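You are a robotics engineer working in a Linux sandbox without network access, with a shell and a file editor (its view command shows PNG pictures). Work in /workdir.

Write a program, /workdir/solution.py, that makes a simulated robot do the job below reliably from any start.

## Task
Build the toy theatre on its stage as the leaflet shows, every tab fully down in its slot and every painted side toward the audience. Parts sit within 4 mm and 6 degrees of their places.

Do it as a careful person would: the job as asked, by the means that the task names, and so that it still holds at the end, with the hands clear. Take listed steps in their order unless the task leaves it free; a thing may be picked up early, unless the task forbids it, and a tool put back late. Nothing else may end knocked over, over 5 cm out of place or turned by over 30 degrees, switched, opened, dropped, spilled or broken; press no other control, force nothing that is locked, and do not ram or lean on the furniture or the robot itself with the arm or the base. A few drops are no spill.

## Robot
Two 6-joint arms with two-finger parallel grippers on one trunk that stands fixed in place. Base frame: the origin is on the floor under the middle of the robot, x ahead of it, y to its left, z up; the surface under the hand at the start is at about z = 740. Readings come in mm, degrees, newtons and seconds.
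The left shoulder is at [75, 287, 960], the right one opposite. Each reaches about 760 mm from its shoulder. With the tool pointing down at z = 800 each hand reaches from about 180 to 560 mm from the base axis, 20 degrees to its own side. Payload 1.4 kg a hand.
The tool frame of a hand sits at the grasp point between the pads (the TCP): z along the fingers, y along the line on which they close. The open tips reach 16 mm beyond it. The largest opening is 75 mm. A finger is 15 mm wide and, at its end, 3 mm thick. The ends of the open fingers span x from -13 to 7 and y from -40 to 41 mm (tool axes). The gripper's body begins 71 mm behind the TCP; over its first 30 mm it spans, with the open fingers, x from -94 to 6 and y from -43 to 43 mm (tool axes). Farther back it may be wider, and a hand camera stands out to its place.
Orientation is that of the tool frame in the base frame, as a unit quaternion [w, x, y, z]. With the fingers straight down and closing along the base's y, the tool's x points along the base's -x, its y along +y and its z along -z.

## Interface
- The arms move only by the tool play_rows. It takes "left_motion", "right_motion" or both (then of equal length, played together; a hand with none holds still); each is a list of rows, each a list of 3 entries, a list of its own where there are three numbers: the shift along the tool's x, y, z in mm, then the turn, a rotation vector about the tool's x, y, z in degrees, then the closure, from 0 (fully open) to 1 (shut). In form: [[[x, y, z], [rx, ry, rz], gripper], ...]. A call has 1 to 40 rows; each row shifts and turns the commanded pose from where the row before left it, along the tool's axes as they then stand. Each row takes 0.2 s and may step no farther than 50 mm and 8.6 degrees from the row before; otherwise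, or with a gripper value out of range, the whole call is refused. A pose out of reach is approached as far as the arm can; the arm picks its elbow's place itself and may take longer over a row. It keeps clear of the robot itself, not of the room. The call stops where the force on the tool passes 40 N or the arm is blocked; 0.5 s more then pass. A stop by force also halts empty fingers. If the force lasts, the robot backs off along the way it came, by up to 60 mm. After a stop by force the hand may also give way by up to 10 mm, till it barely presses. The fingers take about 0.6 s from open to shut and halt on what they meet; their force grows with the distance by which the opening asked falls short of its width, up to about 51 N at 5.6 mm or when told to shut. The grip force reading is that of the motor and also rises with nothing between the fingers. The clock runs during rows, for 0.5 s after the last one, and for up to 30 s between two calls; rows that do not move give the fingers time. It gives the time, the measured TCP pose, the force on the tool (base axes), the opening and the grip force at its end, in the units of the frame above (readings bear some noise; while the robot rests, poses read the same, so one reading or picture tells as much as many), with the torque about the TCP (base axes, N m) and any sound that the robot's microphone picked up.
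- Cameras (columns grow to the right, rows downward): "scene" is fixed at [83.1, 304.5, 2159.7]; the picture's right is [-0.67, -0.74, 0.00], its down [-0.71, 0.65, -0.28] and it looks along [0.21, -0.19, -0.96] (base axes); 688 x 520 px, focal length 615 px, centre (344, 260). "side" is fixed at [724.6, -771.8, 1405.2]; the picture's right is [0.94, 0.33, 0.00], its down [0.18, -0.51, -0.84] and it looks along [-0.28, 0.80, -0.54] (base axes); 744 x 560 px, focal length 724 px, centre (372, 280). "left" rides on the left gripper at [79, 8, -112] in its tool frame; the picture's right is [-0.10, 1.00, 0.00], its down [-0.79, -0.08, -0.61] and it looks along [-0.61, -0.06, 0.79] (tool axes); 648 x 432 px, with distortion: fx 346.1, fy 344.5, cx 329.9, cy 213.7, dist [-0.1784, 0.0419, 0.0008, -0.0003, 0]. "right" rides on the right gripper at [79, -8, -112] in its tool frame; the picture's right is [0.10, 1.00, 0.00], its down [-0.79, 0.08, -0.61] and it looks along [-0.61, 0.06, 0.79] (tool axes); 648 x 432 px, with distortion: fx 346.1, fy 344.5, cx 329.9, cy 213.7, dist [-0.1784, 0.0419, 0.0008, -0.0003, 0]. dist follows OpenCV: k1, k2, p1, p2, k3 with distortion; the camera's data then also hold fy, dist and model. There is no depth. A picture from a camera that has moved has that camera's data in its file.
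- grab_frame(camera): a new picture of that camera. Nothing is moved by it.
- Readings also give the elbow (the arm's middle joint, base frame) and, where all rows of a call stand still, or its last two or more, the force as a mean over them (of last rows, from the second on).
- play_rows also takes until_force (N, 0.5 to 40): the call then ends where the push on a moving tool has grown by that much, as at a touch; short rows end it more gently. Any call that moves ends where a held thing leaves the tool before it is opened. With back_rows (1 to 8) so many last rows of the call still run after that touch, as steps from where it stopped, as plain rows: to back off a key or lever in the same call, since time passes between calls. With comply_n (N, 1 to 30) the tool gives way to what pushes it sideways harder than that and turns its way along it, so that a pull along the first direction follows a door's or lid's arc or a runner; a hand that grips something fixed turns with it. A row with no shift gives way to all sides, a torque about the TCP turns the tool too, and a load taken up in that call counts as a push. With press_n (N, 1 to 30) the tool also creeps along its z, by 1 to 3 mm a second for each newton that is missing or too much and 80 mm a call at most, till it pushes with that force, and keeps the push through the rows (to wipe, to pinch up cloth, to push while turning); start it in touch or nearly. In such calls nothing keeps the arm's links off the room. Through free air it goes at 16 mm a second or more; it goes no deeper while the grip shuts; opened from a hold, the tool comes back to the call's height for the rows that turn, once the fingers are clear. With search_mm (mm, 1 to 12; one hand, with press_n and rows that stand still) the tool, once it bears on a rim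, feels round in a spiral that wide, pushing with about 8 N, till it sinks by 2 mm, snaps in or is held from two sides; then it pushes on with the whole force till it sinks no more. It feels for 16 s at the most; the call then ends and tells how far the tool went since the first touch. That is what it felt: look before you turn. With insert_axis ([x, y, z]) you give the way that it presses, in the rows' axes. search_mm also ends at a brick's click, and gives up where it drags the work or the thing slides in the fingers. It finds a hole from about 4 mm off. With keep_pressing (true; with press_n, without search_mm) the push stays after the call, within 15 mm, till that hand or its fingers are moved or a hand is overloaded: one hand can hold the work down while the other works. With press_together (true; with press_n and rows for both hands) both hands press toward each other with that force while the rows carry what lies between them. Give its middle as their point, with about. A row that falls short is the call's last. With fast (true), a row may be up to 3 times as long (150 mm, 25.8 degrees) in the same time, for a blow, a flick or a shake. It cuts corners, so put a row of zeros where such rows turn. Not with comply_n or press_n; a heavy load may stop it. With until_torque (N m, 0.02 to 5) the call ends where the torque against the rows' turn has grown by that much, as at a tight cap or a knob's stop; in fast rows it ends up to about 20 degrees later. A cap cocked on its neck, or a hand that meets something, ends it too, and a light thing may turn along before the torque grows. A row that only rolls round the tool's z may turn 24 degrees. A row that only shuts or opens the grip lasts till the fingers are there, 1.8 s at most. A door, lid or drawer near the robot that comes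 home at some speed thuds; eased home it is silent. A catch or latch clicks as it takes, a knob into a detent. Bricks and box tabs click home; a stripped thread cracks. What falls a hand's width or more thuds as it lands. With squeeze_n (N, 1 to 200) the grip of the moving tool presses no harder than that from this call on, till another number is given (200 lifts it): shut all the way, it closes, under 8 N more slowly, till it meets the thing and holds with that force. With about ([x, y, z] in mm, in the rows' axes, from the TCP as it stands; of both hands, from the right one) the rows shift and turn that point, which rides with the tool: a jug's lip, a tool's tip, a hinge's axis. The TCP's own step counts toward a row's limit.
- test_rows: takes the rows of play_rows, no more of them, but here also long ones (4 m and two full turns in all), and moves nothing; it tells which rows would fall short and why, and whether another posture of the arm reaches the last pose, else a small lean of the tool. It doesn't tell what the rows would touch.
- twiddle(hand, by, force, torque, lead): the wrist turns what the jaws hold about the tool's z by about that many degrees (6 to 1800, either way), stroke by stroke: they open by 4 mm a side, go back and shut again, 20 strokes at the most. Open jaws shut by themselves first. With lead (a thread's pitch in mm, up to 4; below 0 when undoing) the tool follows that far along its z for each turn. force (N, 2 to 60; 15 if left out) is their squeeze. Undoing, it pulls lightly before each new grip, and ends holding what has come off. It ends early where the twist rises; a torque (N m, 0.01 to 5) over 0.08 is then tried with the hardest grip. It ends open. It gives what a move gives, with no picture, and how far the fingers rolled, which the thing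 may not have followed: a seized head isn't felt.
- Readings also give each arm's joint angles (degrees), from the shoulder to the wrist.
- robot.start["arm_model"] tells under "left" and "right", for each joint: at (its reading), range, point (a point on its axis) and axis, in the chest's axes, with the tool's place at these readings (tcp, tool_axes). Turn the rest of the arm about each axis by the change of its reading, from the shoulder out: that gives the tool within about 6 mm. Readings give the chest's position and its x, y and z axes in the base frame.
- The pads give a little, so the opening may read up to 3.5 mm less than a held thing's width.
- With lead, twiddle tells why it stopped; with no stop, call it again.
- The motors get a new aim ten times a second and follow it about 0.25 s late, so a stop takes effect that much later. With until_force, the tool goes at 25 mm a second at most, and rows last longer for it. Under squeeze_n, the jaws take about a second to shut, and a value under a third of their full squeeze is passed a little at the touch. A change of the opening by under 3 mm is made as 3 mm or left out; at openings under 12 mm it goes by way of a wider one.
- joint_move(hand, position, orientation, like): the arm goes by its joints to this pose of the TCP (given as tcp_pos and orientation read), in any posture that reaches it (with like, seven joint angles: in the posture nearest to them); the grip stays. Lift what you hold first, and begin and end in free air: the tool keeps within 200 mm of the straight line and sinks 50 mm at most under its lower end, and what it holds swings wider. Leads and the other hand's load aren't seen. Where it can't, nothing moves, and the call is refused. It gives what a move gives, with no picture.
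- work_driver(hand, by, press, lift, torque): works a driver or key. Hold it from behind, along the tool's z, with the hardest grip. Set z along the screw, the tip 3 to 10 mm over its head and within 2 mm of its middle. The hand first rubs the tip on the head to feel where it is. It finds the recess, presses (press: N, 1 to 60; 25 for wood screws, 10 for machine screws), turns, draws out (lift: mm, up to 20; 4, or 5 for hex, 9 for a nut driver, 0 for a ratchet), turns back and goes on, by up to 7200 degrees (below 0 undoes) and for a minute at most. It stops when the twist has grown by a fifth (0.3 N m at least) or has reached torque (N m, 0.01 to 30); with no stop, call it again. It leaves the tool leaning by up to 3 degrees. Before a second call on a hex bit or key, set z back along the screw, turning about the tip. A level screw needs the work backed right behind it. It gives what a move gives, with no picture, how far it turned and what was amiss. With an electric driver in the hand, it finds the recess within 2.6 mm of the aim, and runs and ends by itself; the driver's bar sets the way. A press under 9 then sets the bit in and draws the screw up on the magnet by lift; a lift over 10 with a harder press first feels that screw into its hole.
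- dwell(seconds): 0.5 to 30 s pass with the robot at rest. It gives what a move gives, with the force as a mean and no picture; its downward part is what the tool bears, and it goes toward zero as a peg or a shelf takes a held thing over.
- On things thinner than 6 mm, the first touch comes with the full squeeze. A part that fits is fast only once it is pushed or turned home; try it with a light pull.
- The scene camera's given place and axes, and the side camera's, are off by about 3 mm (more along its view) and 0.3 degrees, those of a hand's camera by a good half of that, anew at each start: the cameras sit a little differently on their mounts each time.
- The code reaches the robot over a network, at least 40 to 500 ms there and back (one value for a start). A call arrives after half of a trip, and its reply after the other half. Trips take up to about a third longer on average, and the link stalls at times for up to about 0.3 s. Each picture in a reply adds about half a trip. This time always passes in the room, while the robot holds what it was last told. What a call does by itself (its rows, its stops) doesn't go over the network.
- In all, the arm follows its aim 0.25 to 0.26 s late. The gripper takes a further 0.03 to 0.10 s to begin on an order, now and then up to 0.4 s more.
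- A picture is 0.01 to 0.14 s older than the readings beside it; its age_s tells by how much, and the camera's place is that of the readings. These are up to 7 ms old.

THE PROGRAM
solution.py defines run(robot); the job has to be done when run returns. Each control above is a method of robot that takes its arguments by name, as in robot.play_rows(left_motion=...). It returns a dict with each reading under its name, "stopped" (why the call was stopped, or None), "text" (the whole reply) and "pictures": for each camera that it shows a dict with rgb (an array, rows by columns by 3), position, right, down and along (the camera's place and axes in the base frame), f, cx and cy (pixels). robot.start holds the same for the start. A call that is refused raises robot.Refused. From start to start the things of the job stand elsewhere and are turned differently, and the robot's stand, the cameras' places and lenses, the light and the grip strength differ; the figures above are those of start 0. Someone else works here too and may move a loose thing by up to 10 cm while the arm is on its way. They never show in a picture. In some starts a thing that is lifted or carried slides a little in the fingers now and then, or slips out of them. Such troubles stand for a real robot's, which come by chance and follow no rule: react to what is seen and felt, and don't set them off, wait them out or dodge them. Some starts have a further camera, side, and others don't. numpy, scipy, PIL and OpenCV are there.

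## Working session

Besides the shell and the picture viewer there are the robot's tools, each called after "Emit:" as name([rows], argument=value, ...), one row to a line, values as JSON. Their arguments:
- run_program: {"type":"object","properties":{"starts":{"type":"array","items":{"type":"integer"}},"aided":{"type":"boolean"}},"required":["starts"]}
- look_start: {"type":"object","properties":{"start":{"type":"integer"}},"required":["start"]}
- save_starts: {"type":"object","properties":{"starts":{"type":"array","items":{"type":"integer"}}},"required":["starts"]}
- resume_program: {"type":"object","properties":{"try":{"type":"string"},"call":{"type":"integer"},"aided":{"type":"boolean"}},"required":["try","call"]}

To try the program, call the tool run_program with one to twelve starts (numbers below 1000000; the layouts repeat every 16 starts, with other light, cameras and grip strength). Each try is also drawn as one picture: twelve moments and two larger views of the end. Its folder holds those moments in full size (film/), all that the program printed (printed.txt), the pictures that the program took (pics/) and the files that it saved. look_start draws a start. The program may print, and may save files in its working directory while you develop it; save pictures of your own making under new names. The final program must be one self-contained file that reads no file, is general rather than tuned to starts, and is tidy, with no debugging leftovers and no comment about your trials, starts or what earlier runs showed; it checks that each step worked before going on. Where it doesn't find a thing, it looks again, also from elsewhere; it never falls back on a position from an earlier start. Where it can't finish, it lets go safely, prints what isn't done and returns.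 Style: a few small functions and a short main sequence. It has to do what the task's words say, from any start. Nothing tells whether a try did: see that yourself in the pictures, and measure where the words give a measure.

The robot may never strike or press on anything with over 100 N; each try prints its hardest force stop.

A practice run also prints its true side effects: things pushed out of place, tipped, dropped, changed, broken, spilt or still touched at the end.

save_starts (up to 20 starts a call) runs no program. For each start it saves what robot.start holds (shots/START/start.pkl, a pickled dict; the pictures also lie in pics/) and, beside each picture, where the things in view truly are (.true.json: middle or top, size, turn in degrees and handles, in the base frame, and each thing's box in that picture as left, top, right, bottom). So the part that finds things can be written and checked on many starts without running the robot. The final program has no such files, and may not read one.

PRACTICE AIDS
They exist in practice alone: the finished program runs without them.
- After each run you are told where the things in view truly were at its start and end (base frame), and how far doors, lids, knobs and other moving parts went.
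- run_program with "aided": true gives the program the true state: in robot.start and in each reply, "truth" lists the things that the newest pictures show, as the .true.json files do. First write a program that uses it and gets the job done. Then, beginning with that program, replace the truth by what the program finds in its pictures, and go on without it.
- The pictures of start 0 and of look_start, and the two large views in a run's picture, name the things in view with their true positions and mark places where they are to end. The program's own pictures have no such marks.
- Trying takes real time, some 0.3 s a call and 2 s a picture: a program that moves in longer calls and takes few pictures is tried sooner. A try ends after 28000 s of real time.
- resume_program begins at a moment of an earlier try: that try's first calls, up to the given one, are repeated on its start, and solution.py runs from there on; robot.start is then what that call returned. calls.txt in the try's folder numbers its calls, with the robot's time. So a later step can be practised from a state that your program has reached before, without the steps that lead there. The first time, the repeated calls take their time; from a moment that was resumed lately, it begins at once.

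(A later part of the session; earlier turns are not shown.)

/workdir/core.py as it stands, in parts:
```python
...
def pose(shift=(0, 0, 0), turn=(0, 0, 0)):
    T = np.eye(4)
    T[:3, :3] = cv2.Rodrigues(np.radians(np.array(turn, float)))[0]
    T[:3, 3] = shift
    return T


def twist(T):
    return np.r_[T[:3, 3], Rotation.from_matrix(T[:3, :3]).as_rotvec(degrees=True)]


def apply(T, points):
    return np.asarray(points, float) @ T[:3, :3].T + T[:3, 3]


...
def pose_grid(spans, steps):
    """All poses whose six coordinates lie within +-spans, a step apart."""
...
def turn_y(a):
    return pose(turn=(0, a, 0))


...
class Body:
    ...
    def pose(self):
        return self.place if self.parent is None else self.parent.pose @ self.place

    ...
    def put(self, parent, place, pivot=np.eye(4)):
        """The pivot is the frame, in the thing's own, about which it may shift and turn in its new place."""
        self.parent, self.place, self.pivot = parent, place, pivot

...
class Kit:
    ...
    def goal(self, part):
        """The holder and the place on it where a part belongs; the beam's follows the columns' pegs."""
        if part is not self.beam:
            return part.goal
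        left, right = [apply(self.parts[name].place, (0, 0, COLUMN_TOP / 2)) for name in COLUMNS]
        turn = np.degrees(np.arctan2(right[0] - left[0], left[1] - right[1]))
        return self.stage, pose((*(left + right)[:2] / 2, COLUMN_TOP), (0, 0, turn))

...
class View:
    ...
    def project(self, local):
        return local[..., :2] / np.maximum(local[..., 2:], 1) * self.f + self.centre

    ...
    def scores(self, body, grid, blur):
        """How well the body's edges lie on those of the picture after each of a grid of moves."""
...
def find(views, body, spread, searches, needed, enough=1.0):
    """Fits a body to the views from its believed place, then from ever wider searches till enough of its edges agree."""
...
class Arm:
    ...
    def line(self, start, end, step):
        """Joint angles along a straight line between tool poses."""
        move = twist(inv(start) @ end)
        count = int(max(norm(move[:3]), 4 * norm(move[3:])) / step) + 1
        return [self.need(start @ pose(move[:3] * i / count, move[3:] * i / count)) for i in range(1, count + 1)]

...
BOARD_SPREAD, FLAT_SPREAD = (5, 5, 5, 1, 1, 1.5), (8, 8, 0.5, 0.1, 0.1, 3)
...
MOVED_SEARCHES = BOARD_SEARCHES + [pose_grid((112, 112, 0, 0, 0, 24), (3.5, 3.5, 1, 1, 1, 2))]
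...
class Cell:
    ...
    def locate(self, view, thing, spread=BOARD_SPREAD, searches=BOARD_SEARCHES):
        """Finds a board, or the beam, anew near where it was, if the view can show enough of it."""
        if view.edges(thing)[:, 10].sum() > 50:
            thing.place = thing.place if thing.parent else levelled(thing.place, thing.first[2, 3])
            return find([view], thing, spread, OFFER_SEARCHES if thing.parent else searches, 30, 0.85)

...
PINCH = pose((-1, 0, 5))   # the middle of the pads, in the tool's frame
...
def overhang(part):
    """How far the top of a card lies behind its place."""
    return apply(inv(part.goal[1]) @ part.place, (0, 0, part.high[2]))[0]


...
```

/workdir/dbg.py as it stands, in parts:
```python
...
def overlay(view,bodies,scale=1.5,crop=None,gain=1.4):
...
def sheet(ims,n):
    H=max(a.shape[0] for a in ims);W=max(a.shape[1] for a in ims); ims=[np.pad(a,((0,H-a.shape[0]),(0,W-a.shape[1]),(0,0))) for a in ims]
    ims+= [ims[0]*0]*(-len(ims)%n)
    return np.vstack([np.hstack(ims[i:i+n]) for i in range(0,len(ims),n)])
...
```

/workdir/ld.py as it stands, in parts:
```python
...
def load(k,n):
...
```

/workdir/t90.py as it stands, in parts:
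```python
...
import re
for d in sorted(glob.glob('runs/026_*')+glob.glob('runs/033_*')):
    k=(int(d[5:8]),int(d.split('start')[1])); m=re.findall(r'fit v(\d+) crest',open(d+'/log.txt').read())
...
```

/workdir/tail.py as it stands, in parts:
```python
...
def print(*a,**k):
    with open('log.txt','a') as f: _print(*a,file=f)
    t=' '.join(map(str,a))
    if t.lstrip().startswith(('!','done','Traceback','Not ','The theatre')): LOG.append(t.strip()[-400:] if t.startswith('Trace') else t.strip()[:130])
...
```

```bash
cd /workdir; grep -n -A32 "== beam\|pick beam" runs/037_start143/log.txt | head -90 | cut -c1-170; sed -n 105,125p runs/037_start128/log.txt | cut -c1-170
```

```text
400:== beam t1483 c428 p122 r1690
401:   pick beam t1483 c428 p122 r1693 left cost 8.2 pinch(-0,19) z=(-0.13,-0.17,-0.98) open 42
402-     fit v123 beam n207 0.73 mv[-3.  -6.8 -7.5  0.1  3.1  0. ]
403-     fit v124 beam n203 0.72 mv[ -0.7 -12.7  -9.2  -0.7   4.5   0.3]
404-     fit v125 beam n210 0.73 mv[ -2.1 -10.2 -14.5  -0.7   3.3  -0. ]
405-   !TROUBLE the hand does not come to lie over it t1510 c434 p125 r1711 ['set_part', 'carry', 'pick', 'grasp', 'approach']
406-set_beam beam: the hand does not come to lie over it
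407-       loc v126 stage n277 0.90 at[ 0.1  0.  -0.1 -0.   0.  -0. ]
408-       loc v126 left rack n454 0.93 at[-1.5 -0.3  0.   0.  -0.   0.1]
409-       loc v126 right rack n317 1.00 at[-1.1  0.1 -0.1  0.  -0.  -0.1]
410-       spot [-156.   -8.  -22.    0.    0.   -0.]
411-       loc v127 stage n277 0.90 at[ 0.1  0.  -0.1 -0.   0.  -0. ]
412-       loc v127 left rack n457 0.93 at[-1.5 -0.3  0.   0.   0.   0.1]
413-       loc v127 right rack n318 1.00 at[-1.1  0.1 -0.1  0.  -0.  -0.1]
414-       spot [-156.    0.  -22.    0.    0.   -0.]
415-       post 0.06
416-       post 0.91
417-     fit v128 beam n247 0.82 mv[ 4.   0.9  3.9 -0.  -0.7 -0.6]
418-     fit v128 beam n246 0.77 mv[-4.3 -1.2  4.   0.4  1.  -0.3]
419-   !TROUBLE the beam is not seen where it should be t1564 c445 p128 r1757 ['inspect_beam', 'read_beam', 'locate', 'find', 'find']
420-   !find failed v128 beam
421-     fit v128 beam n187 0.62 mv[ 4.3  0.5  4.4 -1.9  0.6  1.7]
422-     fit v128 beam n220 0.77 mv[-3.9  1.5 -4.1  0.5 -0.9  0.3]
423-     fit v128 beam n222 0.84 mv[ 3.7 -0.7 -3.8  0.1  0.5  0.7]
424-     fit v128 beam n195 0.75 mv[ 4.4 -1.  -4.3 -1.7 -0.  -1.5]
425-     fit v128 beam n173 0.51 mv[-3.7 -0.6 -3.9  1.1 -1.1 -0.5]
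426-beam t1564 c445 p128 r1766 [-152.     0.9  -22.    -0.    -0.    -0.6]
427:== beam t1564 c445 p128 r1767
428:   pick beam t1564 c445 p128 r1769 left cost 7.3 pinch(-0,19) z=(-0.09,-0.34,-0.94) open 42
429-     fit v129 beam n223 0.83 mv[-0.6 -2.   3.1 -0.2  0.2  0.8]
430-       grip 0 21.5
431-   insert t1596 c452 p129 r1788 stage [-82.5  -0.3 126. ]
432-       post 0.64
433-       loc v130 stage n89 0.86 at[-0.6 -1.9  0.8 -0.6  0.  -0. ]
434-       loc v131 stage n156 0.84 at[ 0.8  0.7  0.8  0.5  0.3 -0.3]
435-     fit v131 beam n325 0.76 mv[-0.3 -1.2 -0.3 -0.6 -0.2 -0.2]
436-       tab 0.62 h 12.9 [-0.5  0.2  0.8  0.1  0.1 -0.1]
437-       loc v132 stage n82 0.82 at[-0.1 -1.6  0.6 -0.6  0.1 -0. ]
438-       loc v133 stage n149 0.83 at[ 0.6  0.5  1.2  0.6  0.4 -0.3]
439-     fit v133 beam n336 0.86 mv[-0.3  0.3 -0.2  0.  -0.3 -0.2]
440-       tab 1.30 h 12.9 [-1.1  0.1  0.7  0.1  0.  -0.1]
441-       tab 0.62 h 12.9 [ 0.2  0.6  0.7 -0.1  0.1 -0.1]
442-       loc v134 stage n85 0.85 at[-0.7 -1.6  1.  -0.5  0.1  0. ]
443-       loc v135 stage n154 0.83 at[ 1.7  1.2  0.4  0.6  0.2 -0.3]
444-     fit v135 beam n341 0.85 mv[-0.3 -0.6  0.9  0.1 -0.2 -0.1]
445-       tab 1.02 h 13.4 [ 0.8  0.2  1.1 -0.1  0.2 -0.1]
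446-       tab 0.43 h 13.2 [-0.3 -0.4  1.  -0.1  0.2  0.1]
447-       loc v136 stage n87 0.84 at[-0.8 -2.2  0.9 -0.6  0.1 -0.1]
448-       loc v137 stage n153 0.86 at[ 1.1  0.6  1.3  0.6  0.3 -0.4]
449-     fit v137 beam n333 0.79 mv[-0.3  0.2 -0.5 -0.  -0.3 -0.2]
450-       tab 0.35 h 12.7 [-0.2  0.2  0.6 -0.   0.1  0.1]
451-       tab 1.42 h 1.6 [ -1.3   0.3 -10.5   0.    0.2   0.1]
452-       tab 1.42 h 1.6 [ -1.3   0.3 -10.5   0.    0.2   0.1]
453-       tab 1.42 h 1.6 [ -1.3   0.3 -10.5   0.    0.2   0.1]
454-       tab 1.73 h 0.1 [  1.5  -0.5 -12.1  -0.1  -0.5   0.1]
455-       grip 50.0 50.4
456-       loc v138 stage n86 0.86 at[-0.1 -2.5  0.9 -0.4  0.1 -0. ]
457-       loc v139 stage n141 0.87 at[ 1.4  0.5  1.2  0.6  0.2 -0.3]
458-     fit v139 beam n509 0.83 mv[ 0.   0.   0.4 -0.1 -0.   0. ]
459-   released beam True [ 0.   0.   0.4 -0.1 -0.   0. ]
460-       post 0.94
       tab 0.13 h 3.6 [-0.1 -0.1 -8.5 -0.1 -0.2 -0. ]
       tab 0.13 h 3.6 [-0.1 -0.1 -8.5 -0.1 -0.2 -0. ]
       tab 0.29 h 0.6 [ -0.2  -0.2 -11.4  -0.   -0.1  -0.1]
       grip 29.0 29.2
       loc v44 stage n198 0.96 at[-1.1 -2.6  1.3 -0.1 -0.1 -0.1]
       loc v45 stage n207 0.90 at[-3.3 -0.5  3.2  0.9  0.2 -0.3]
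     fit v45 wave n112 0.85 mv[ 0.7  2.1 -1.6  0.7 -1.2 -0. ]
   released wave True [ 0.7  2.1 -1.6  0.7 -1.2 -0. ]
== pull stage t561 c197 p45 r618
   pick beam t561 c197 p45 r623 left cost 6.7 pinch(0,17) z=(0.00,-0.17,-0.98) open 50
     fit v46 beam n293 0.92 mv[-0.9  5.3  3.2 -0.3 -1.  -0.3]
       grip 0 0.0
       grip 50.0 50.0
   !TROUBLE the fingers have missed it t608 c208 p46 r650 ['attempt', 'pull_near', 'park_beam', 'pick', 'grasp']
pull_near wave: the fingers have missed it
       loc v47 stage n426 0.99 at[-0.  -0.   0.2 -0.   0.  -0. ]
       loc v47 left rack n215 0.95 at[-66.6  -0.3   0.   -0.   -0.    0.3]
       loc v47 right rack n233 0.79 at[-29.3  -1.2  -0.5  -0.1  -0.    0.8]
       spot [-132.  -16.  -22.    0.   -0.    0.]
== pull stage t620 c211 p47 r664
   pick beam t620 c211 p47 r671 left cost 7.0 pinch(0,17) z=(0.00,-0.17,-0.98) open 42
```

```bash
cd /workdir; for s in 130 140 138 133 135; do echo "--- $s"; sed -n '/== push\|== straighten/,$p' runs/037_start$s/log.txt | grep -v "loc v\|post " | cut -c1-150 | tail -42; done
```

```text
--- 130
== push stage t2239 c730 p185 r2563
== push left rack t2239 c730 p185 r2563
       shove 59 t2298 c755 p186 r2596 [53.9  0.8  0.4]
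       shove 27 t2321 c771 p188 r2613 [17.6  0.3 -1.1]
== push right rack t2323 c773 p189 r2616
       shove 52 t2373 c797 p190 r2644 [49.7  0.5  2.1]
== straighten t2375 c799 p191 r2646
   look again backdrop t2375 c799 p191 r2646
     fit v192 backdrop n106 0.76 mv[ 0.2 -0.8  0.1 -0.1  0.3  0. ]
       grip 4.5 4.0
     fit v194 backdrop n106 0.73 mv[ 0.1  0.2  0.3 -0.   0.9 -0. ]
     fit v195 backdrop n121 0.81 mv[ 2.   0.1 -0.2  0.2 -1.1  1.1]
     fit v196 backdrop n120 0.78 mv[ 0.1  0.1  0.9 -0.6 -0.8  0.2]
       grip 29.0 29.1
   look again backdrop t2451 c818 p196 r2730
     fit v197 backdrop n134 0.85 mv[-1.2 -0.9 -0.8  0.4  0.2 -0.5]
   straightened [ 1.  -0.6  0.2  0.  -0.9  0.7]
The theatre is built.
done t2508 c828 p198 r2765
--- 140
== push stage t1965 c667 p157 r2351
       shove 59 t2016 c692 p158 r2401 [52.1  0.9 -1.2]
       shove 31 t2037 c709 p160 r2430 [24.3  2.5 -5. ]
== push left rack t2038 c711 p161 r2433
       shove 59 t2083 c735 p162 r2463 [54.8 -0.6  1.2]
       shove 59 t2110 c759 p164 r2489 [54.8 -0.2  1. ]
== push right rack t2112 c761 p165 r2492
       shove 59 t2156 c785 p166 r2517 [53.1 -0.2  0.6]
       shove 57 t2181 c809 p168 r2534 [48.2 -1.7 -0.3]
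== straighten t2182 c811 p169 r2536
   look again backdrop t2182 c811 p169 r2536
     fit v170 backdrop n100 0.68 mv[-1.9 -0.7 -0.1  0.3  2.7 -0.8]
       grip 4.5 3.8
     fit v172 backdrop n86 0.75 mv[ 0.4  1.2 -0.1  0.1 -1.4  0.7]
     fit v173 backdrop n103 0.79 mv[-0.1  0.9  2.1  0.9 -0.7  0.6]
     fit v174 backdrop n84 0.79 mv[-0.4  0.6  0.9  0.3  0.6  0.9]
     fit v175 backdrop n96 0.72 mv[-0.1  0.4  5.5  1.9 -3.   0.7]
   !TROUBLE a place is out of reach t2248 c828 p175 r2622 ['attempt', 'straighten', 'stand_up', 'settle', 'need']
       grip 29.0 29.1
   !TROUBLE a place is out of reach t2253 c830 p175 r2629 ['stand_up', 'leave', 'glide', 'line', 'need']
straighten backdrop: a place is out of reach
== straighten t2291 c835 p176 r2657
   look again backdrop t2291 c835 p176 r2657
     fit v177 backdrop n61 0.53 mv[-0.   2.9  6.1 -9.1 -1.9 -0.1]
       grip 4.5 3.8
     fit v179 backdrop n121 0.91 mv[ 0.3  0.8  0.2 -0.1 -0.   0. ]
       grip 29.0 29.1
   look again backdrop t2346 c849 p179 r2713
     fit v180 backdrop n135 0.79 mv[ 0.4 -0.7 -0.7  0.4  3.3  0.1]
       grip 4.5 3.8
     fit v182 backdrop n74 0.79 mv[0.7 0.9 0.5 0.2 0.  0. ]
       grip 29.0 29.1
   look again backdrop t2411 c864 p182 r2771
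     fit v183 backdrop n128 0.92 mv[-0.4 -0.2 -0.  -0.1  3.2  0. ]
       grip 4.5 3.8
     fit v185 backdrop n65 0.83 mv[ 0.2  1.6 -0.5 -0.1  0.1  0.5]
       grip 29.0 29.1
   look again backdrop t2471 c879 p185 r2823
     fit v186 backdrop n78 0.72 mv[-0.2 -0.4 -0.1  1.2 -1.3  0.4]
   straightened [-0.1  1.2 -0.6  1.1 -1.2  0.8]
The theatre is built.
done t2520 c887 p187 r2851
--- 138
== push stage t2020 c654 p158 r2373
       shove 59 t2089 c680 p159 r2440 [47.7  0.2 -1.8]
       shove 23 t2110 c695 p161 r2464 [ 7.1  1.9 -5.4]
       shove 23 t2132 c710 p163 r2487 [ 6.9  3.6 -4.9]
       shove 22 t2156 c725 p165 r2510 [ 6.3  3.7 -4.8]
       shove 22 t2179 c740 p167 r2532 [ 7.5  4.1 -4.4]
   !TROUBLE the stage is not back in its place t2180 c742 p168 r2534 ['run', 'main', 'run', 'attempt', 'push_back']
push_back stage: the stage is not back in its place
== push stage t2197 c745 p169 r2543
== push left rack t2197 c745 p169 r2543
       shove 59 t2229 c767 p170 r2561 [54.8  0.9  0.7]
       shove 56 t2260 c791 p172 r2585 [52.1  0.5 -0. ]
== push right rack t2262 c793 p173 r2589
       shove 59 t2310 c817 p174 r2617 [54.4  0.4  0.3]
       shove 40 t2332 c837 p176 r2632 [36.6  0.3  0.6]
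== straighten t2334 c839 p177 r2634
   look again backdrop t2334 c839 p177 r2634
     fit v178 backdrop n112 0.71 mv[ 0.5  0.1  0.  -0.1  2.7  0.1]
       grip 4.5 3.9
     fit v180 backdrop n82 0.76 mv[ 0.  -0.1 -1.   0.1  0.1 -0.1]
       grip 29.0 29.0
   look again backdrop t2398 c854 p180 r2699
     fit v181 backdrop n105 0.85 mv[ 0.1 -0.9  0.6  0.  -1.4 -0.1]
       grip 4.5 3.9
     fit v183 backdrop n82 0.83 mv[ 1.   0.4  0.4  0.5 -0.8  0.2]
       grip 29.0 29.0
   look again backdrop t2470 c870 p183 r2765
     fit v184 backdrop n107 0.70 mv[-0.2 -1.1 -1.8  0.1  3.2 -0.2]
       grip 4.5 3.9
     fit v186 backdrop n81 1.00 mv[ 0.1  0.3 -0.2 -0.1 -0.3  0.1]
       grip 29.0 29.0
   look again backdrop t2543 c886 p186 r2830
     fit v187 backdrop n54 0.76 mv[-0.2 -0.7 -0.2  0.5 -0.3  0.3]
   straightened [-0.1 -0.3 -0.4  0.4 -0.6  0.3]
The theatre is built.
done t2596 c896 p188 r2862
--- 133
== straighten t1890 c556 p160 r2214
   look again backdrop t1890 c556 p160 r2214
     fit v161 backdrop n123 0.79 mv[-0.  -0.2 -0.   0.3 -0.  -0.2]
   straightened [ 0.1  0.   0.1  0.   0.1 -0.1]
Not in place: beam
done t1949 c566 p162 r2246
--- 135
== push stage t2238 c681 p167 r2507
== push left rack t2238 c681 p167 r2507
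       shove 59 t2297 c706 p168 r2540 [53.2  0.8 -0.6]
       shove 47 t2325 c727 p170 r2559 [40.   0.2 -0.2]
== push right rack t2326 c729 p171 r2562
       shove 38 t2370 c748 p172 r2588 [32.   1.   0.4]
== straighten t2372 c750 p173 r2590
   look again backdrop t2372 c750 p173 r2590
     fit v174 backdrop n129 0.75 mv[-0.2  0.6  0.4  0.3 -0.1 -0.1]
   straightened [-0.2  0.6  0.2  0.1  0.  -0.1]
The theatre is built.
done t2408 c756 p175 r2612
```

```bash
cd /workdir; cat ld.py sh.py; cat stats.py | head -40; cat tail4.py; cat mk.py; ls runs/037_start130 | grep -v view_ | head -50; ls runs | tail -30
```

```text
from dbg import *
import glob,json,os,re,core
src=open('dbgtail.py').read(); exec(src[src.index('def restore'):src.index('def save')])
class R: pass
def rundir(k): return glob.glob("runs/%03d_*"%k if isinstance(k,int) else "runs/%03d_start%d"%k)[0]
def picture(f):
    pic=json.load(open(f[:-4]+'.json')); pic['rgb']=cv2.imread(f)[...,::-1].copy()
    for a,b in (('f','focal_px'),('f','fx')):
        if a not in pic and b in pic: pic[a]=pic[b]
    return pic
def blank(k):
    r=R(); r.start=pickle.load(open('shots/%d/start.pkl'%(int(rundir(k).split('start')[1])%16),'rb')); return Cell(r)
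def load(k,n):
    d=rundir(k); cell=blank(k)
    st,name,P=pickle.load(open(d+'/view_%03d.pkl'%n,'rb'))
    restore(cell,st)
    files=[f for f in sorted(glob.glob(d+'/pics/*.png'),key=lambda f:int(os.path.basename(f).split('_')[0])) if not os.path.basename(f).startswith('000')]
    files=files[len(files)-len(glob.glob(d+'/view_*.pkl')):]
    f=files[n-1]; assert name in f,(f,name)
    return cell,View(picture(f),P,cell.kit.things+STAND,np.vstack([a.spheres() for a in cell.arms.values()]))
"""sh.py run start thing views...: overlays"""
from ld import *
import sys
k=(int(sys.argv[1]),int(sys.argv[2])); names=sys.argv[3].split(','); ims=[]
for n in map(int,sys.argv[4:]):
    cell,v=load(k,n)
    bodies=[b for b in cell.kit.things if b.name in names]
    for b in cell.kit.boards:
        if b.name in names:
            try: cell.anchor(v,b)
            except Trouble: pass
    im=overlay(v,bodies,1.0,(60,40,782,520) if v.size[0]>800 else None,1.2); cv2.putText(im,str(n),(5,20),0,0.7,(0,255,255),2); ims.append(im)
cv2.imwrite('v/sh.png',sheet(ims,2))
import sys,glob,re,numpy as np
for d in sorted(glob.glob('runs/%s_*'%sys.argv[1])):
    print(d); cur=None; rows=[]
    L=open(d+'/log.txt').read().split('\n'); out=[]; first=False
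    for l in L:
        if l.startswith('== '): cur=l[3:].split(' t')[0]
        if l.startswith('   insert'): out.append([cur,0,0,0,[]]); first=True
        if not out: continue
        if l.startswith('   released'): out[-1][4].append('R' if 'True' in l else 'R!'); out.append(['',0,0,0,[]])
        if l.strip().startswith('rub'): out[-1][2]+=1
        m=re.match(r'\s+fit v(\d+) (.*?) n(\d+) ([\d.]+) .*mv\[(.*)\]',l)
        if m and out[-1][0] and m[2][:4]==cur[:4]:
            v=np.array(m[5].split(),float); out[-1][1]+=1
            if np.abs(v[:3]).max()>(5.5 if first else 3) or np.abs(v[3:]).max()>3: out[-1][4].append('v%s:%s(%.0f,%.0f,%.0f°)%s'%(m[1],'f' if first else '',v[1],v[2],v[3],m[4]))
            first=False
    print('  ',' | '.join('%s w%d r%d %s'%(o[0][:4] if ' ' not in o[0] else o[0][0]+o[0].split()[1][:3],o[1]-1,o[2],' '.join(x for x in o[4] if x!='R')) for o in out if o[0]))
wrap('overhang',after=lambda r,p: print('      over %.1f'%r))
def main(robot):
    cell=resumed(robot); kit=cell.kit; part=kit.parts['backdrop']
    def truth(tag):
        cell.view(); print('TRUTH',tag,stamp(),[(v['centre'],v['tilt']) for v in cell.robot.last['truth'] if 'backdrop' in v['name']])
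    def knock(aside):
        part.put(*part.goal); st=best_grip(cell,part,part.pose,part.pose)[1][0]; arm=st.arm
        approach(cell,part,st); arm.settle(part.pose@pose((aside,0,0))@st.grip); arm.grip(4.5); leave(st)
    for a in (0,-7,7,-7,7,-7):
        if a: knock(a)
        truth('before'); attempt(cell,straighten,part); truth('after')
"""mk.py tail [state.pkl]: builds solution.py, with a saved state embedded for resume_program"""
import sys,base64,subprocess
s=open('dbgtail.py').read()
if len(sys.argv)>2:
    s+='STATE=%r\n'%base64.b64encode(open(sys.argv[2],'rb').read()).decode()
    s+='''def resumed(robot):
    st=pickle.loads(base64.b64decode(STATE)); r=Counter(robot,st['call']); r.start=dict(robot.start); r.start.update(START)
    r.start['pictures']={k:dict(v,rgb=np.zeros((432,648,3),'u1')) for k,v in START['pictures'].items()}
    cell=Cell(r); restore(cell,st); D['cell']=cell; return cell
'''
    import pickle,json,glob,os,numpy as np
    d=os.path.dirname(sys.argv[2]); st=pickle.load(open('shots/%d/start.pkl'%(int(d.split('start')[1])%16),'rb'))
    keep={k:v for k,v in st.items() if k.startswith(('left_','right_','arm_model'))}
    keep['pictures']={n:{k:v for k,v in st['pictures'][n].items() if k!='rgb'} for n in ('left','right')}
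    s+='START=pickle.loads(base64.b64decode(%r))\n'%base64.b64encode(pickle.dumps(keep)).decode()
open('tail.py','w').write(s+open(sys.argv[1]).read()); subprocess.run(['./build.sh','tail.py'])
calls.txt
film
film.png
log.txt
pics
printed.txt
solution.py
st_039_cal.pkl
st_043_pull_crest.pkl
st_074_pull_wave.pkl
st_109_bridge.pkl
st_133_gondola.pkl
st_165_wave.pkl
st_208_pull_wave.pkl
st_255_harlequin.pkl
st_294_lady.pkl
st_319_clown.pkl
st_344_doctor.pkl
st_368_pink_house.pkl
st_431_orange_house.pkl
st_510_backdrop.pkl
st_536_left_curtain.pkl
st_570_right_curtain.pkl
st_593_left_column.pkl
st_626_right_column.pkl
st_655_review.pkl
st_664_setbeam.pkl
st_670_beam.pkl
st_703_crest.pkl
st_730_push_left_rack.pkl
st_730_push_stage.pkl
st_773_push_right_rack.pkl
st_799_straighten.pkl
st_828_end.pkl
033_start101
033_start105
033_start106
033_start108
033_start109
033_start110
033_start96
033_start98
034_start116
034_start117
034_start119
034_start121
034_start122
034_start124
034_start125
034_start126
035_start126
036_start126
037_start128
037_start129
037_start130
037_start131
037_start133
037_start134
037_start135
037_start136
037_start138
037_start139
037_start140
037_start143
```

```bash
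cd /workdir; cat > t94.py <<'EOF'
"""lean of the backdrop from the last scene picture"""
from ld import *
ims=[]
for d in sorted(glob.glob('runs/037_*')+glob.glob('runs/034_*')):
    k=(int(d[5:8]),int(d.split('start')[1]))
    n=len(glob.glob(d+'/view_*.pkl'))
    try: cell,v=load(k,n)
    except Exception as e: print(k,'load',e); continue
    kit=cell.kit; p=kit.parts['backdrop']
    if p.parent is not kit.stage: continue
    cell.locate(v,kit.stage,FLAT_SPREAD,MOVED_SEARCHES)
    p.put(*p.goal); out=[]
    angles=np.arange(-5,5.1,0.25)
    sc=v.scores(p,np.array([turn_y(a) for a in angles]),0.6)
    try:
        f=find([v],p,(0.3,0.5,0.3,0.1,1,0.2),[pose_grid((0,0,0,0,4,0),(1,1,1,1,0.25,1))],12)
        res='fit n%d %.2f %s over %.1f'%(f.count,f.share,twist(inv(p.goal[1])@p.place),overhang(p))
    except Trouble as e: res=str(e)
    print(k,'best %.2f'%angles[sc.argmax()],res)
    c=v.project(apply(inv(v.pose),apply(p.pose,(0,0,70)))).astype(int)
    im=overlay(v,[p],3.0,(c[0]-65,c[1]-65,c[0]+65,c[1]+65),1.0); cv2.putText(im,str(k[1]),(5,20),0,0.7,(0,255,255),2); ims.append(im)
cv2.imwrite('v/a.png',sheet(ims,4))
EOF
python3 t94.py; grep -n "def overlay" -A14 dbg.py
```

```text
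(34, 116) best 2.25 fit n174 0.77 [-0.13 -0.44  0.03  0.04  1.75 -0.06] over 4.1
(34, 117) best 2.25 fit n262 1.00 [ 0.14 -0.03 -0.    0.    2.27  0.  ] over 5.6
(34, 119) best -1.50 fit n68 0.82 [-0.06 -0.   -0.06 -0.06 -1.42  0.2 ] over -3.5
(34, 121) best 0.00 fit n192 0.80 [ 0.05  0.42  0.03 -0.01 -1.43 -0.04] over -3.4
(34, 122) best 1.50 fit n87 0.86 [-0.03  0.19 -0.03  0.01  1.67 -0.2 ] over 4.0
(34, 125) best 1.75 fit n221 0.81 [-0.12  0.48  0.03 -0.02  1.36 -0.02] over 3.1
(34, 126) best 3.75 fit n86 0.60 [ 0.3  -0.05 -0.02 -0.    3.29  0.03] over 8.2
(37, 129) best -2.75 fit n88 0.53 [ 0.62 -0.14 -0.   -0.   -1.87 -0.  ] over -3.9
(37, 130) best -3.25 fit n217 0.90 [-0.3   0.25 -0.02  0.01 -3.15 -0.04] over -7.9
(37, 131) best -1.25 fit n107 0.74 [ 0.15 -0.21  0.03  0.01 -0.79  0.1 ] over -1.8
(37, 133) best -0.50 fit n139 0.83 [-0.12  0.06  0.01 -0.    0.2   0.07] over 0.4
(37, 134) best 0.25 fit n201 0.85 [-0.01  0.35  0.02 -0.   -1.59 -0.1 ] over -3.8
(37, 135) best -1.25 fit n80 0.84 [-0.04  0.47 -0.03 -0.04 -0.52  0.01] over -1.3
(37, 138) best -3.25 fit n137 0.79 [-0.01 -0.15 -0.09 -0.   -2.84 -0.04] over -6.8
(37, 139) best 0.00 fit n163 0.79 [0.19 0.12 0.01 0.01 0.13 0.  ] over 0.5
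(37, 140) best -3.25 fit n88 0.67 [-0.06 -0.03 -0.07 -0.   -2.81 -0.01] over -6.8
(37, 143) best -0.75 fit n145 0.72 [-0.11  0.13  0.02 -0.01 -0.33 -0.05] over -0.9
4:def overlay(view,bodies,scale=1.5,crop=None,gain=1.4):
5-    im=cv2.resize(np.clip(view.image*gain,0,255).astype('u1'),None,fx=scale,fy=scale,interpolation=cv2.INTER_CUBIC)[...,::-1].copy()
6-    for b in bodies:
7-        s=view.edges(b)
8-        if not len(s): continue
9-        T=inv(view.pose)@b.pose; m,n,ok=view.measure(T,s,2); p=view.project(apply(T,s[:,:3])); e=np.abs(((p-m)*n).sum(1))
10-        for (u,v),o,ee in zip(p,ok,e):
11-            cv2.circle(im,(int(((u+.5)*scale-.5)*16),int(((v+.5)*scale-.5)*16)),14,(0,255,0) if o and ee<.8 else (0,0,255) if o else (255,0,255),-1,cv2.LINE_AA,4)
12-    if crop is not None: im=im[int(crop[1]*scale):int(crop[3]*scale),int(crop[0]*scale):int(crop[2]*scale)]
13-    return im
14-def sheet(ims,n):
15-    H=max(a.shape[0] for a in ims);W=max(a.shape[1] for a in ims); ims=[np.pad(a,((0,H-a.shape[0]),(0,W-a.shape[1]),(0,0))) for a in ims]
16-    ims+= [ims[0]*0]*(-len(ims)%n)
17-    return np.vstack([np.hstack(ims[i:i+n]) for i in range(0,len(ims),n)])
18-def plane(view,o,a,b,na,nb):
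```

View /workdir/v/a.png

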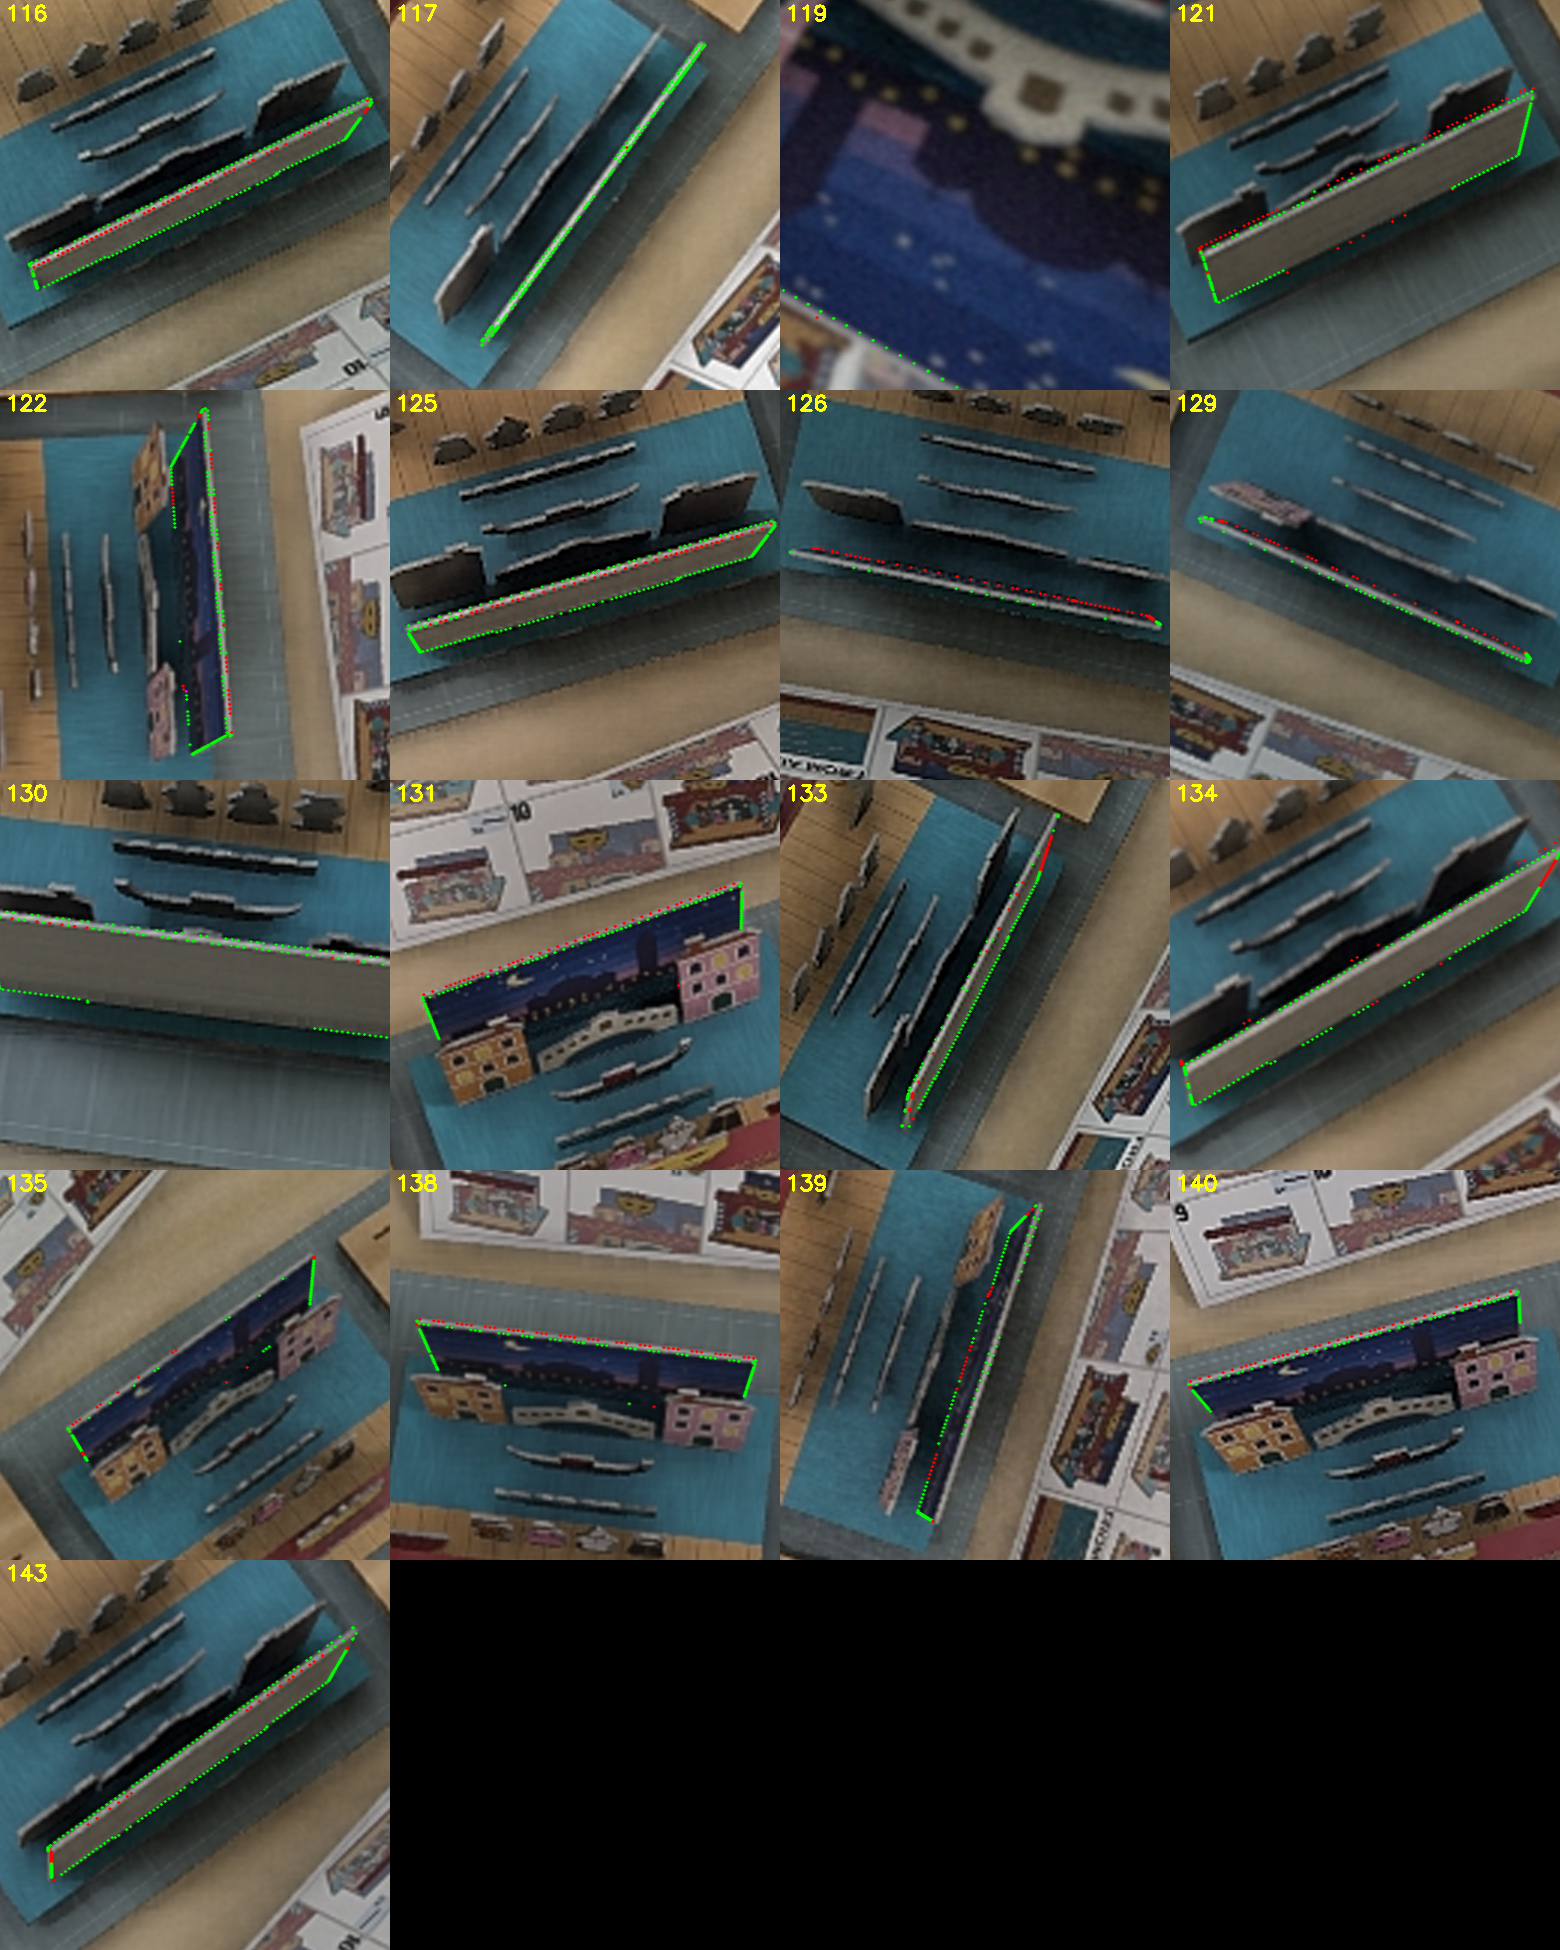

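```bash
cd /workdir; cat > t95.py <<'EOF'
"""brightness profile across the backdrop's top from the last scene picture"""
from ld import *
rows=[]
for d in sorted(glob.glob('runs/037_*')+glob.glob('runs/034_*')+glob.glob('runs/033_*')):
    k=(int(d[5:8]),int(d.split('start')[1]))
    n=len(glob.glob(d+'/view_*.pkl'))
    try: cell,v=load(k,n)
    except Exception as e: print(k,'load',e); continue
    kit=cell.kit; p=kit.parts['backdrop']
    if p.parent is not kit.stage or v.size[0]>800: continue
    cell.locate(v,kit.stage,FLAT_SPREAD,MOVED_SEARCHES)
    T=kit.stage.pose@p.goal[1]; xs=np.arange(-18,18.1,0.5)
    pts=apply(T,[[(x,y,138) for x in xs] for y in range(-100,101,2)])
    px=v.project(apply(inv(v.pose),pts)).astype('f4')
    im=cv2.remap(v.image,px,None,cv2.INTER_CUBIC)
    prof=np.median(im,0)
    g=prof.min(1); ridge=g[6:-6]-np.maximum(g[:-12],g[12:]); r2=g[6:-6]-(g[:-12]+g[12:])/2
    print(k,'ridge %.1f (%.0f)  r2 %.1f (%.0f)'%(xs[6:-6][ridge.argmax()],ridge.max(),xs[6:-6][r2.argmax()],r2.max()), 'cam x %.0f'%apply(inv(T),v.pose[:3,3])[0])
    t=cv2.resize(np.clip(im*1.2,0,255).astype('u1')[...,::-1],(73*3,150),interpolation=cv2.INTER_NEAREST).copy()
    cv2.putText(t,str(k[1]),(5,20),0,0.6,(0,255,255),2)
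    for x in (-8,0,8): cv2.line(t,(int((x+18)*6+1),135),(int((x+18)*6+1),150),(0,0,255),1)
    rows.append(np.pad(t,((2,2),(2,2),(0,0))))
cv2.imwrite('v/a.png',sheet(rows,6))
EOF
python3 t95.py; ls runs/037_start138/film | head -20; cat runs/037_start138/printed.txt | tail
```

```text
(33, 101) ridge -0.5 (92)  r2 -0.5 (99) cam x -4
(33, 106) ridge 0.5 (98)  r2 0.5 (107) cam x -107
(33, 108) ridge 0.0 (43)  r2 -0.5 (64) cam x -416
(33, 109) ridge -9.0 (9)  r2 -10.0 (40) cam x -364
(33, 110) ridge 4.5 (98)  r2 4.5 (122) cam x 133
(33, 96) ridge 1.0 (79)  r2 0.5 (92) cam x 161
(33, 98) ridge -0.5 (52)  r2 -1.0 (74) cam x -387
(34, 116) ridge 4.5 (92)  r2 4.5 (117) cam x 163
(34, 117) ridge 5.5 (144)  r2 5.5 (145) cam x 56
(34, 121) ridge 0.0 (78)  r2 0.0 (88) cam x 265
(34, 122) ridge 4.0 (76)  r2 3.5 (91) cam x -160
(34, 125) ridge 3.5 (102)  r2 3.0 (128) cam x 162
(34, 126) ridge 8.0 (111)  r2 8.0 (116) cam x 43
(37, 129) ridge -4.5 (92)  r2 -4.5 (93) cam x -79
(37, 130) ridge -7.5 (96)  r2 -8.0 (116) cam x 188
(37, 131) ridge -1.0 (36)  r2 -1.0 (67) cam x -524
(37, 133) ridge 0.5 (109)  r2 0.5 (132) cam x 82
(37, 134) ridge 0.0 (78)  r2 -0.5 (100) cam x 105
(37, 135) ridge -0.5 (44)  r2 -1.0 (67) cam x -281
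(37, 138) ridge -6.5 (54)  r2 -7.0 (77) cam x -323
(37, 139) ridge 0.5 (97)  r2 0.5 (101) cam x -92
(37, 140) ridge -6.5 (68)  r2 -7.0 (100) cam x -368
(37, 143) ridge 0.0 (72)  r2 -0.5 (96) cam x 126
00_0s.png
01_57s.png
02_156s.png
03_245s.png
04_377s.png
05_719s.png
06_904s.png
07_1254s.png
08_1560s.png
09_1928s.png
10_2571s.png
11_2597s.png
!look again clown t962 c350 p73 r1136
!look again backdrop t1344 c474 p108 r1593
!TROUBLE the stage is not back in its place t2180 c742 p168 r2534 ['run', 'main', 'run', 'attempt', 'push_back']
The theatre is built.
done t2596 c896 p188 r2862
```

View /workdir/v/a.png

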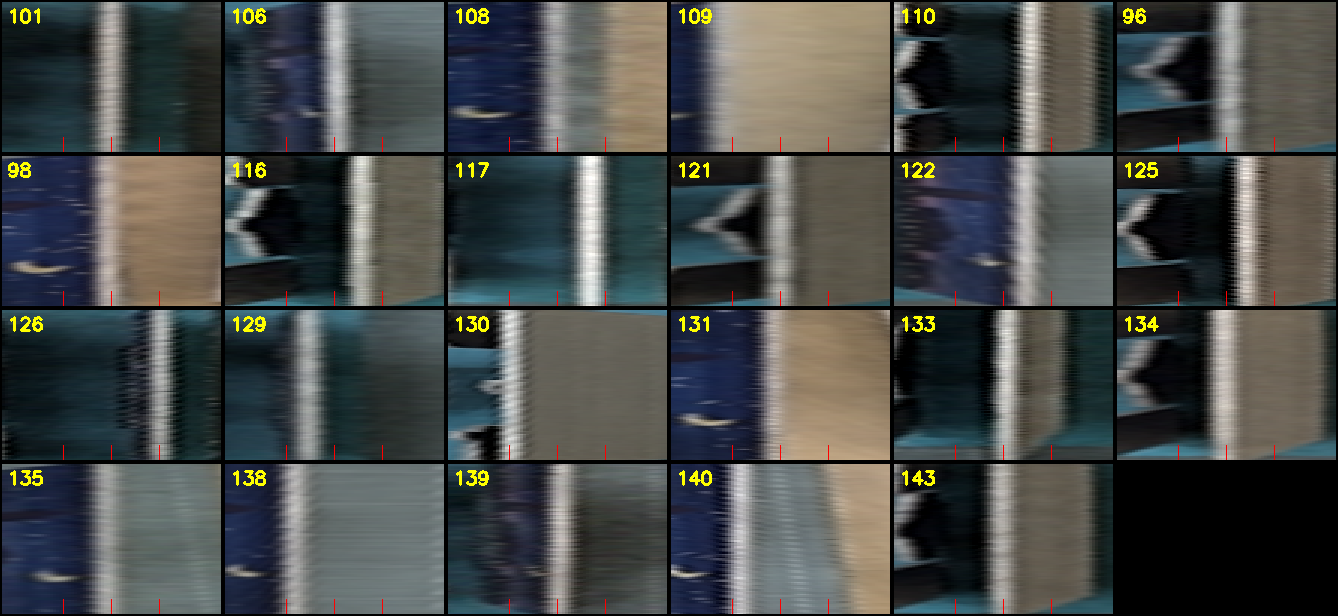

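```bash
cd /workdir; cat > t96.py <<'EOF'
from ld import *
for s,views in ((138,(179,180,182,183,185,186)),(140,(171,172,173,174,175,178,179,181,182,184,185)),(130,(193,194,195,196))):
    for n in views:
        cell,v=load((37,s),n); kit=cell.kit; T=kit.stage.pose@kit.parts['backdrop'].goal[1]
        a=min(cell.arms.values(),key=lambda a:abs(apply(inv(T),a.pose[:3,3])[0]))
        P=inv(T)@a.pose@PINCH
        print(s,n,a.name,'pinch',P[:3,3],'y axis',P[:3,1].round(2).tolist(),'open',a.opening,'stage',twist(inv(kit.stage.first)@kit.stage.place))
EOF
python3 t96.py; sed -n '/== straighten/,$p' runs/037_start138/log.txt | cut -c1-120
```

```text
138 179 left pinch [  2.15  53.14 163.06] y axis [-1.0, 0.01, -0.0] open 29.0 stage [-40.19  -2.33  -0.33  -0.01   0.01  -0.11]
138 180 left pinch [  2.05  61.16 126.62] y axis [-1.0, -0.0, -0.0] open 3.9 stage [-44.25  -4.74  -0.5   -0.17   0.24  -0.36]
138 182 left pinch [  0.96  53.09 167.23] y axis [-1.0, 0.0, 0.0] open 29.0 stage [-44.25  -4.74  -0.5   -0.17   0.24  -0.36]
138 183 left pinch [ -0.62  59.66 126.45] y axis [-1.0, 0.0, -0.0] open 3.9 stage [-44.17  -5.04   0.16   0.21   0.31  -0.48]
138 185 left pinch [  0.58  52.51 164.6 ] y axis [-1.0, 0.0, -0.0] open 29.0 stage [-44.17  -5.04   0.16   0.21   0.31  -0.48]
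138 186 left pinch [ -0.22  59.09 126.45] y axis [-1.0, -0.0, -0.0] open 3.9 stage [-44.99  -5.48  -2.8   -0.66   0.72   0.02]
140 171 left pinch [  0.71  14.53 167.15] y axis [1.0, 0.0, 0.0] open 29.1 stage [-31.03  -0.35   1.68  -0.17   0.14   1.43]
140 172 left pinch [ -1.25  14.39 122.84] y axis [1.0, 0.0, -0.01] open 3.8 stage [-31.03  -0.35   1.68  -0.17   0.14   1.43]
140 173 left pinch [  0.42  14.51 127.55] y axis [1.0, -0.0, -0.0] open 3.8 stage [-31.03  -0.35   1.68  -0.17   0.14   1.43]
140 174 left pinch [  4.17  13.78 124.28] y axis [1.0, 0.0, -0.0] open 3.8 stage [-31.03  -0.35   1.68  -0.17   0.14   1.43]
140 175 left pinch [  7.62  14.34 126.23] y axis [1.0, -0.0, -0.0] open 3.8 stage [-31.03  -0.35   1.68  -0.17   0.14   1.43]
140 178 left pinch [  0.46  15.48 167.66] y axis [1.0, -0.0, 0.01] open 29.1 stage [-29.33   1.27  -0.36  -0.01   0.01   1.38]
140 179 left pinch [  0.06  15.55 123.93] y axis [1.0, -0.0, -0.0] open 3.8 stage [-29.33   1.27  -0.36  -0.01   0.01   1.38]
140 181 left pinch [  1.99  14.23 167.25] y axis [1.0, -0.0, 0.01] open 29.1 stage [-29.33   1.27  -0.36  -0.01   0.01   1.38]
140 182 left pinch [  1.13  16.7  122.63] y axis [1.0, -0.0, -0.0] open 3.8 stage [-29.33   1.27  -0.36  -0.01   0.01   1.38]
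140 184 left pinch [  1.58  14.45 158.18] y axis [1.0, 0.0, -0.0] open 29.1 stage [-29.33   1.27  -0.36  -0.01   0.01   1.38]
140 185 left pinch [ -0.31  14.46 127.16] y axis [1.0, 0.0, 0.0] open 3.8 stage [-29.33   1.27  -0.36  -0.01   0.01   1.38]
130 193 right pinch [  1.27 -51.71 165.48] y axis [1.0, -0.0, 0.0] open 29.1 stage [-35.78   3.07  -0.02   0.49   0.1    0.07]
130 194 right pinch [  1.46 -44.99 130.81] y axis [1.0, -0.0, 0.01] open 4.0 stage [-33.42   2.44   0.75   0.28   0.02  -0.09]
130 195 right pinch [ -3.08 -46.01 122.92] y axis [1.0, 0.0, -0.01] open 4.0 stage [-33.42   2.44   0.75   0.28   0.02  -0.09]
130 196 right pinch [ -3.72 -45.56 128.3 ] y axis [1.0, -0.0, 0.0] open 4.0 stage [-33.42   2.44   0.75   0.28   0.02  -0.09]
== straighten t2334 c839 p177 r2634
   look again backdrop t2334 c839 p177 r2634
       post 0.64
       loc v178 stage n134 0.84 at[-43.1  -4.1  -0.3  -0.1   0.1  -0.4]
     fit v178 backdrop n112 0.71 mv[ 0.5  0.1  0.  -0.1  2.7  0.1]
       loc v179 stage n266 0.84 at[-44.2  -4.7  -0.5  -0.2   0.2  -0.4]
       grip 4.5 3.9
       post 0.33
       loc v180 stage n87 0.79 at[-42.6   0.4   1.2   0.2   0.1  -0.1]
     fit v180 backdrop n82 0.76 mv[ 0.  -0.1 -1.   0.1  0.1 -0.1]
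       grip 29.0 29.0
   look again backdrop t2398 c854 p180 r2699
       post 0.47
       loc v181 stage n95 0.82 at[-44.   -4.   -0.9   0.1   0.3  -0.3]
     fit v181 backdrop n105 0.85 mv[ 0.1 -0.9  0.6  0.  -1.4 -0.1]
       loc v182 stage n272 0.88 at[-44.2  -5.    0.2   0.2   0.3  -0.5]
       grip 4.5 3.9
       post 0.60
       loc v183 stage n77 0.86 at[-43.1  -3.8   1.   -0.5   0.9   0.2]
     fit v183 backdrop n82 0.83 mv[ 1.   0.4  0.4  0.5 -0.8  0.2]
       grip 29.0 29.0
   look again backdrop t2470 c870 p183 r2765
       post 0.54
       loc v184 stage n133 0.81 at[-42.9  -4.4   0.4  -0.7  -0.2  -0.4]
     fit v184 backdrop n107 0.70 mv[-0.2 -1.1 -1.8  0.1  3.2 -0.2]
       loc v185 stage n200 0.64 at[-45.   -5.5  -2.8  -0.7   0.7   0. ]
       grip 4.5 3.9
       post 0.67
       loc v186 stage n109 0.84 at[-42.2  -4.5   0.1  -0.2   0.6  -0.1]
     fit v186 backdrop n81 1.00 mv[ 0.1  0.3 -0.2 -0.1 -0.3  0.1]
       grip 29.0 29.0
   look again backdrop t2543 c886 p186 r2830
       post 0.00
       loc v187 stage n223 0.87 at[-43.3  -1.7  -1.    0.2   0.2  -0.3]
     fit v187 backdrop n54 0.76 mv[-0.2 -0.7 -0.2  0.5 -0.3  0.3]
   straightened [-0.1 -0.3 -0.4  0.4 -0.6  0.3]
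       loc v188 stage n200 0.87 at[-39.7  -2.4  -3.3  -0.    0.   -0.1]
       loc v188 left rack n365 0.90 at[ 1.  -0.4 -0.8 -0.1  0.1  0. ]
       loc v188 right rack n273 0.96 at[ 1.3  4.5 -0.7  0.   0.1  0.5]
The theatre is built.
done t2596 c896 p188 r2862
```

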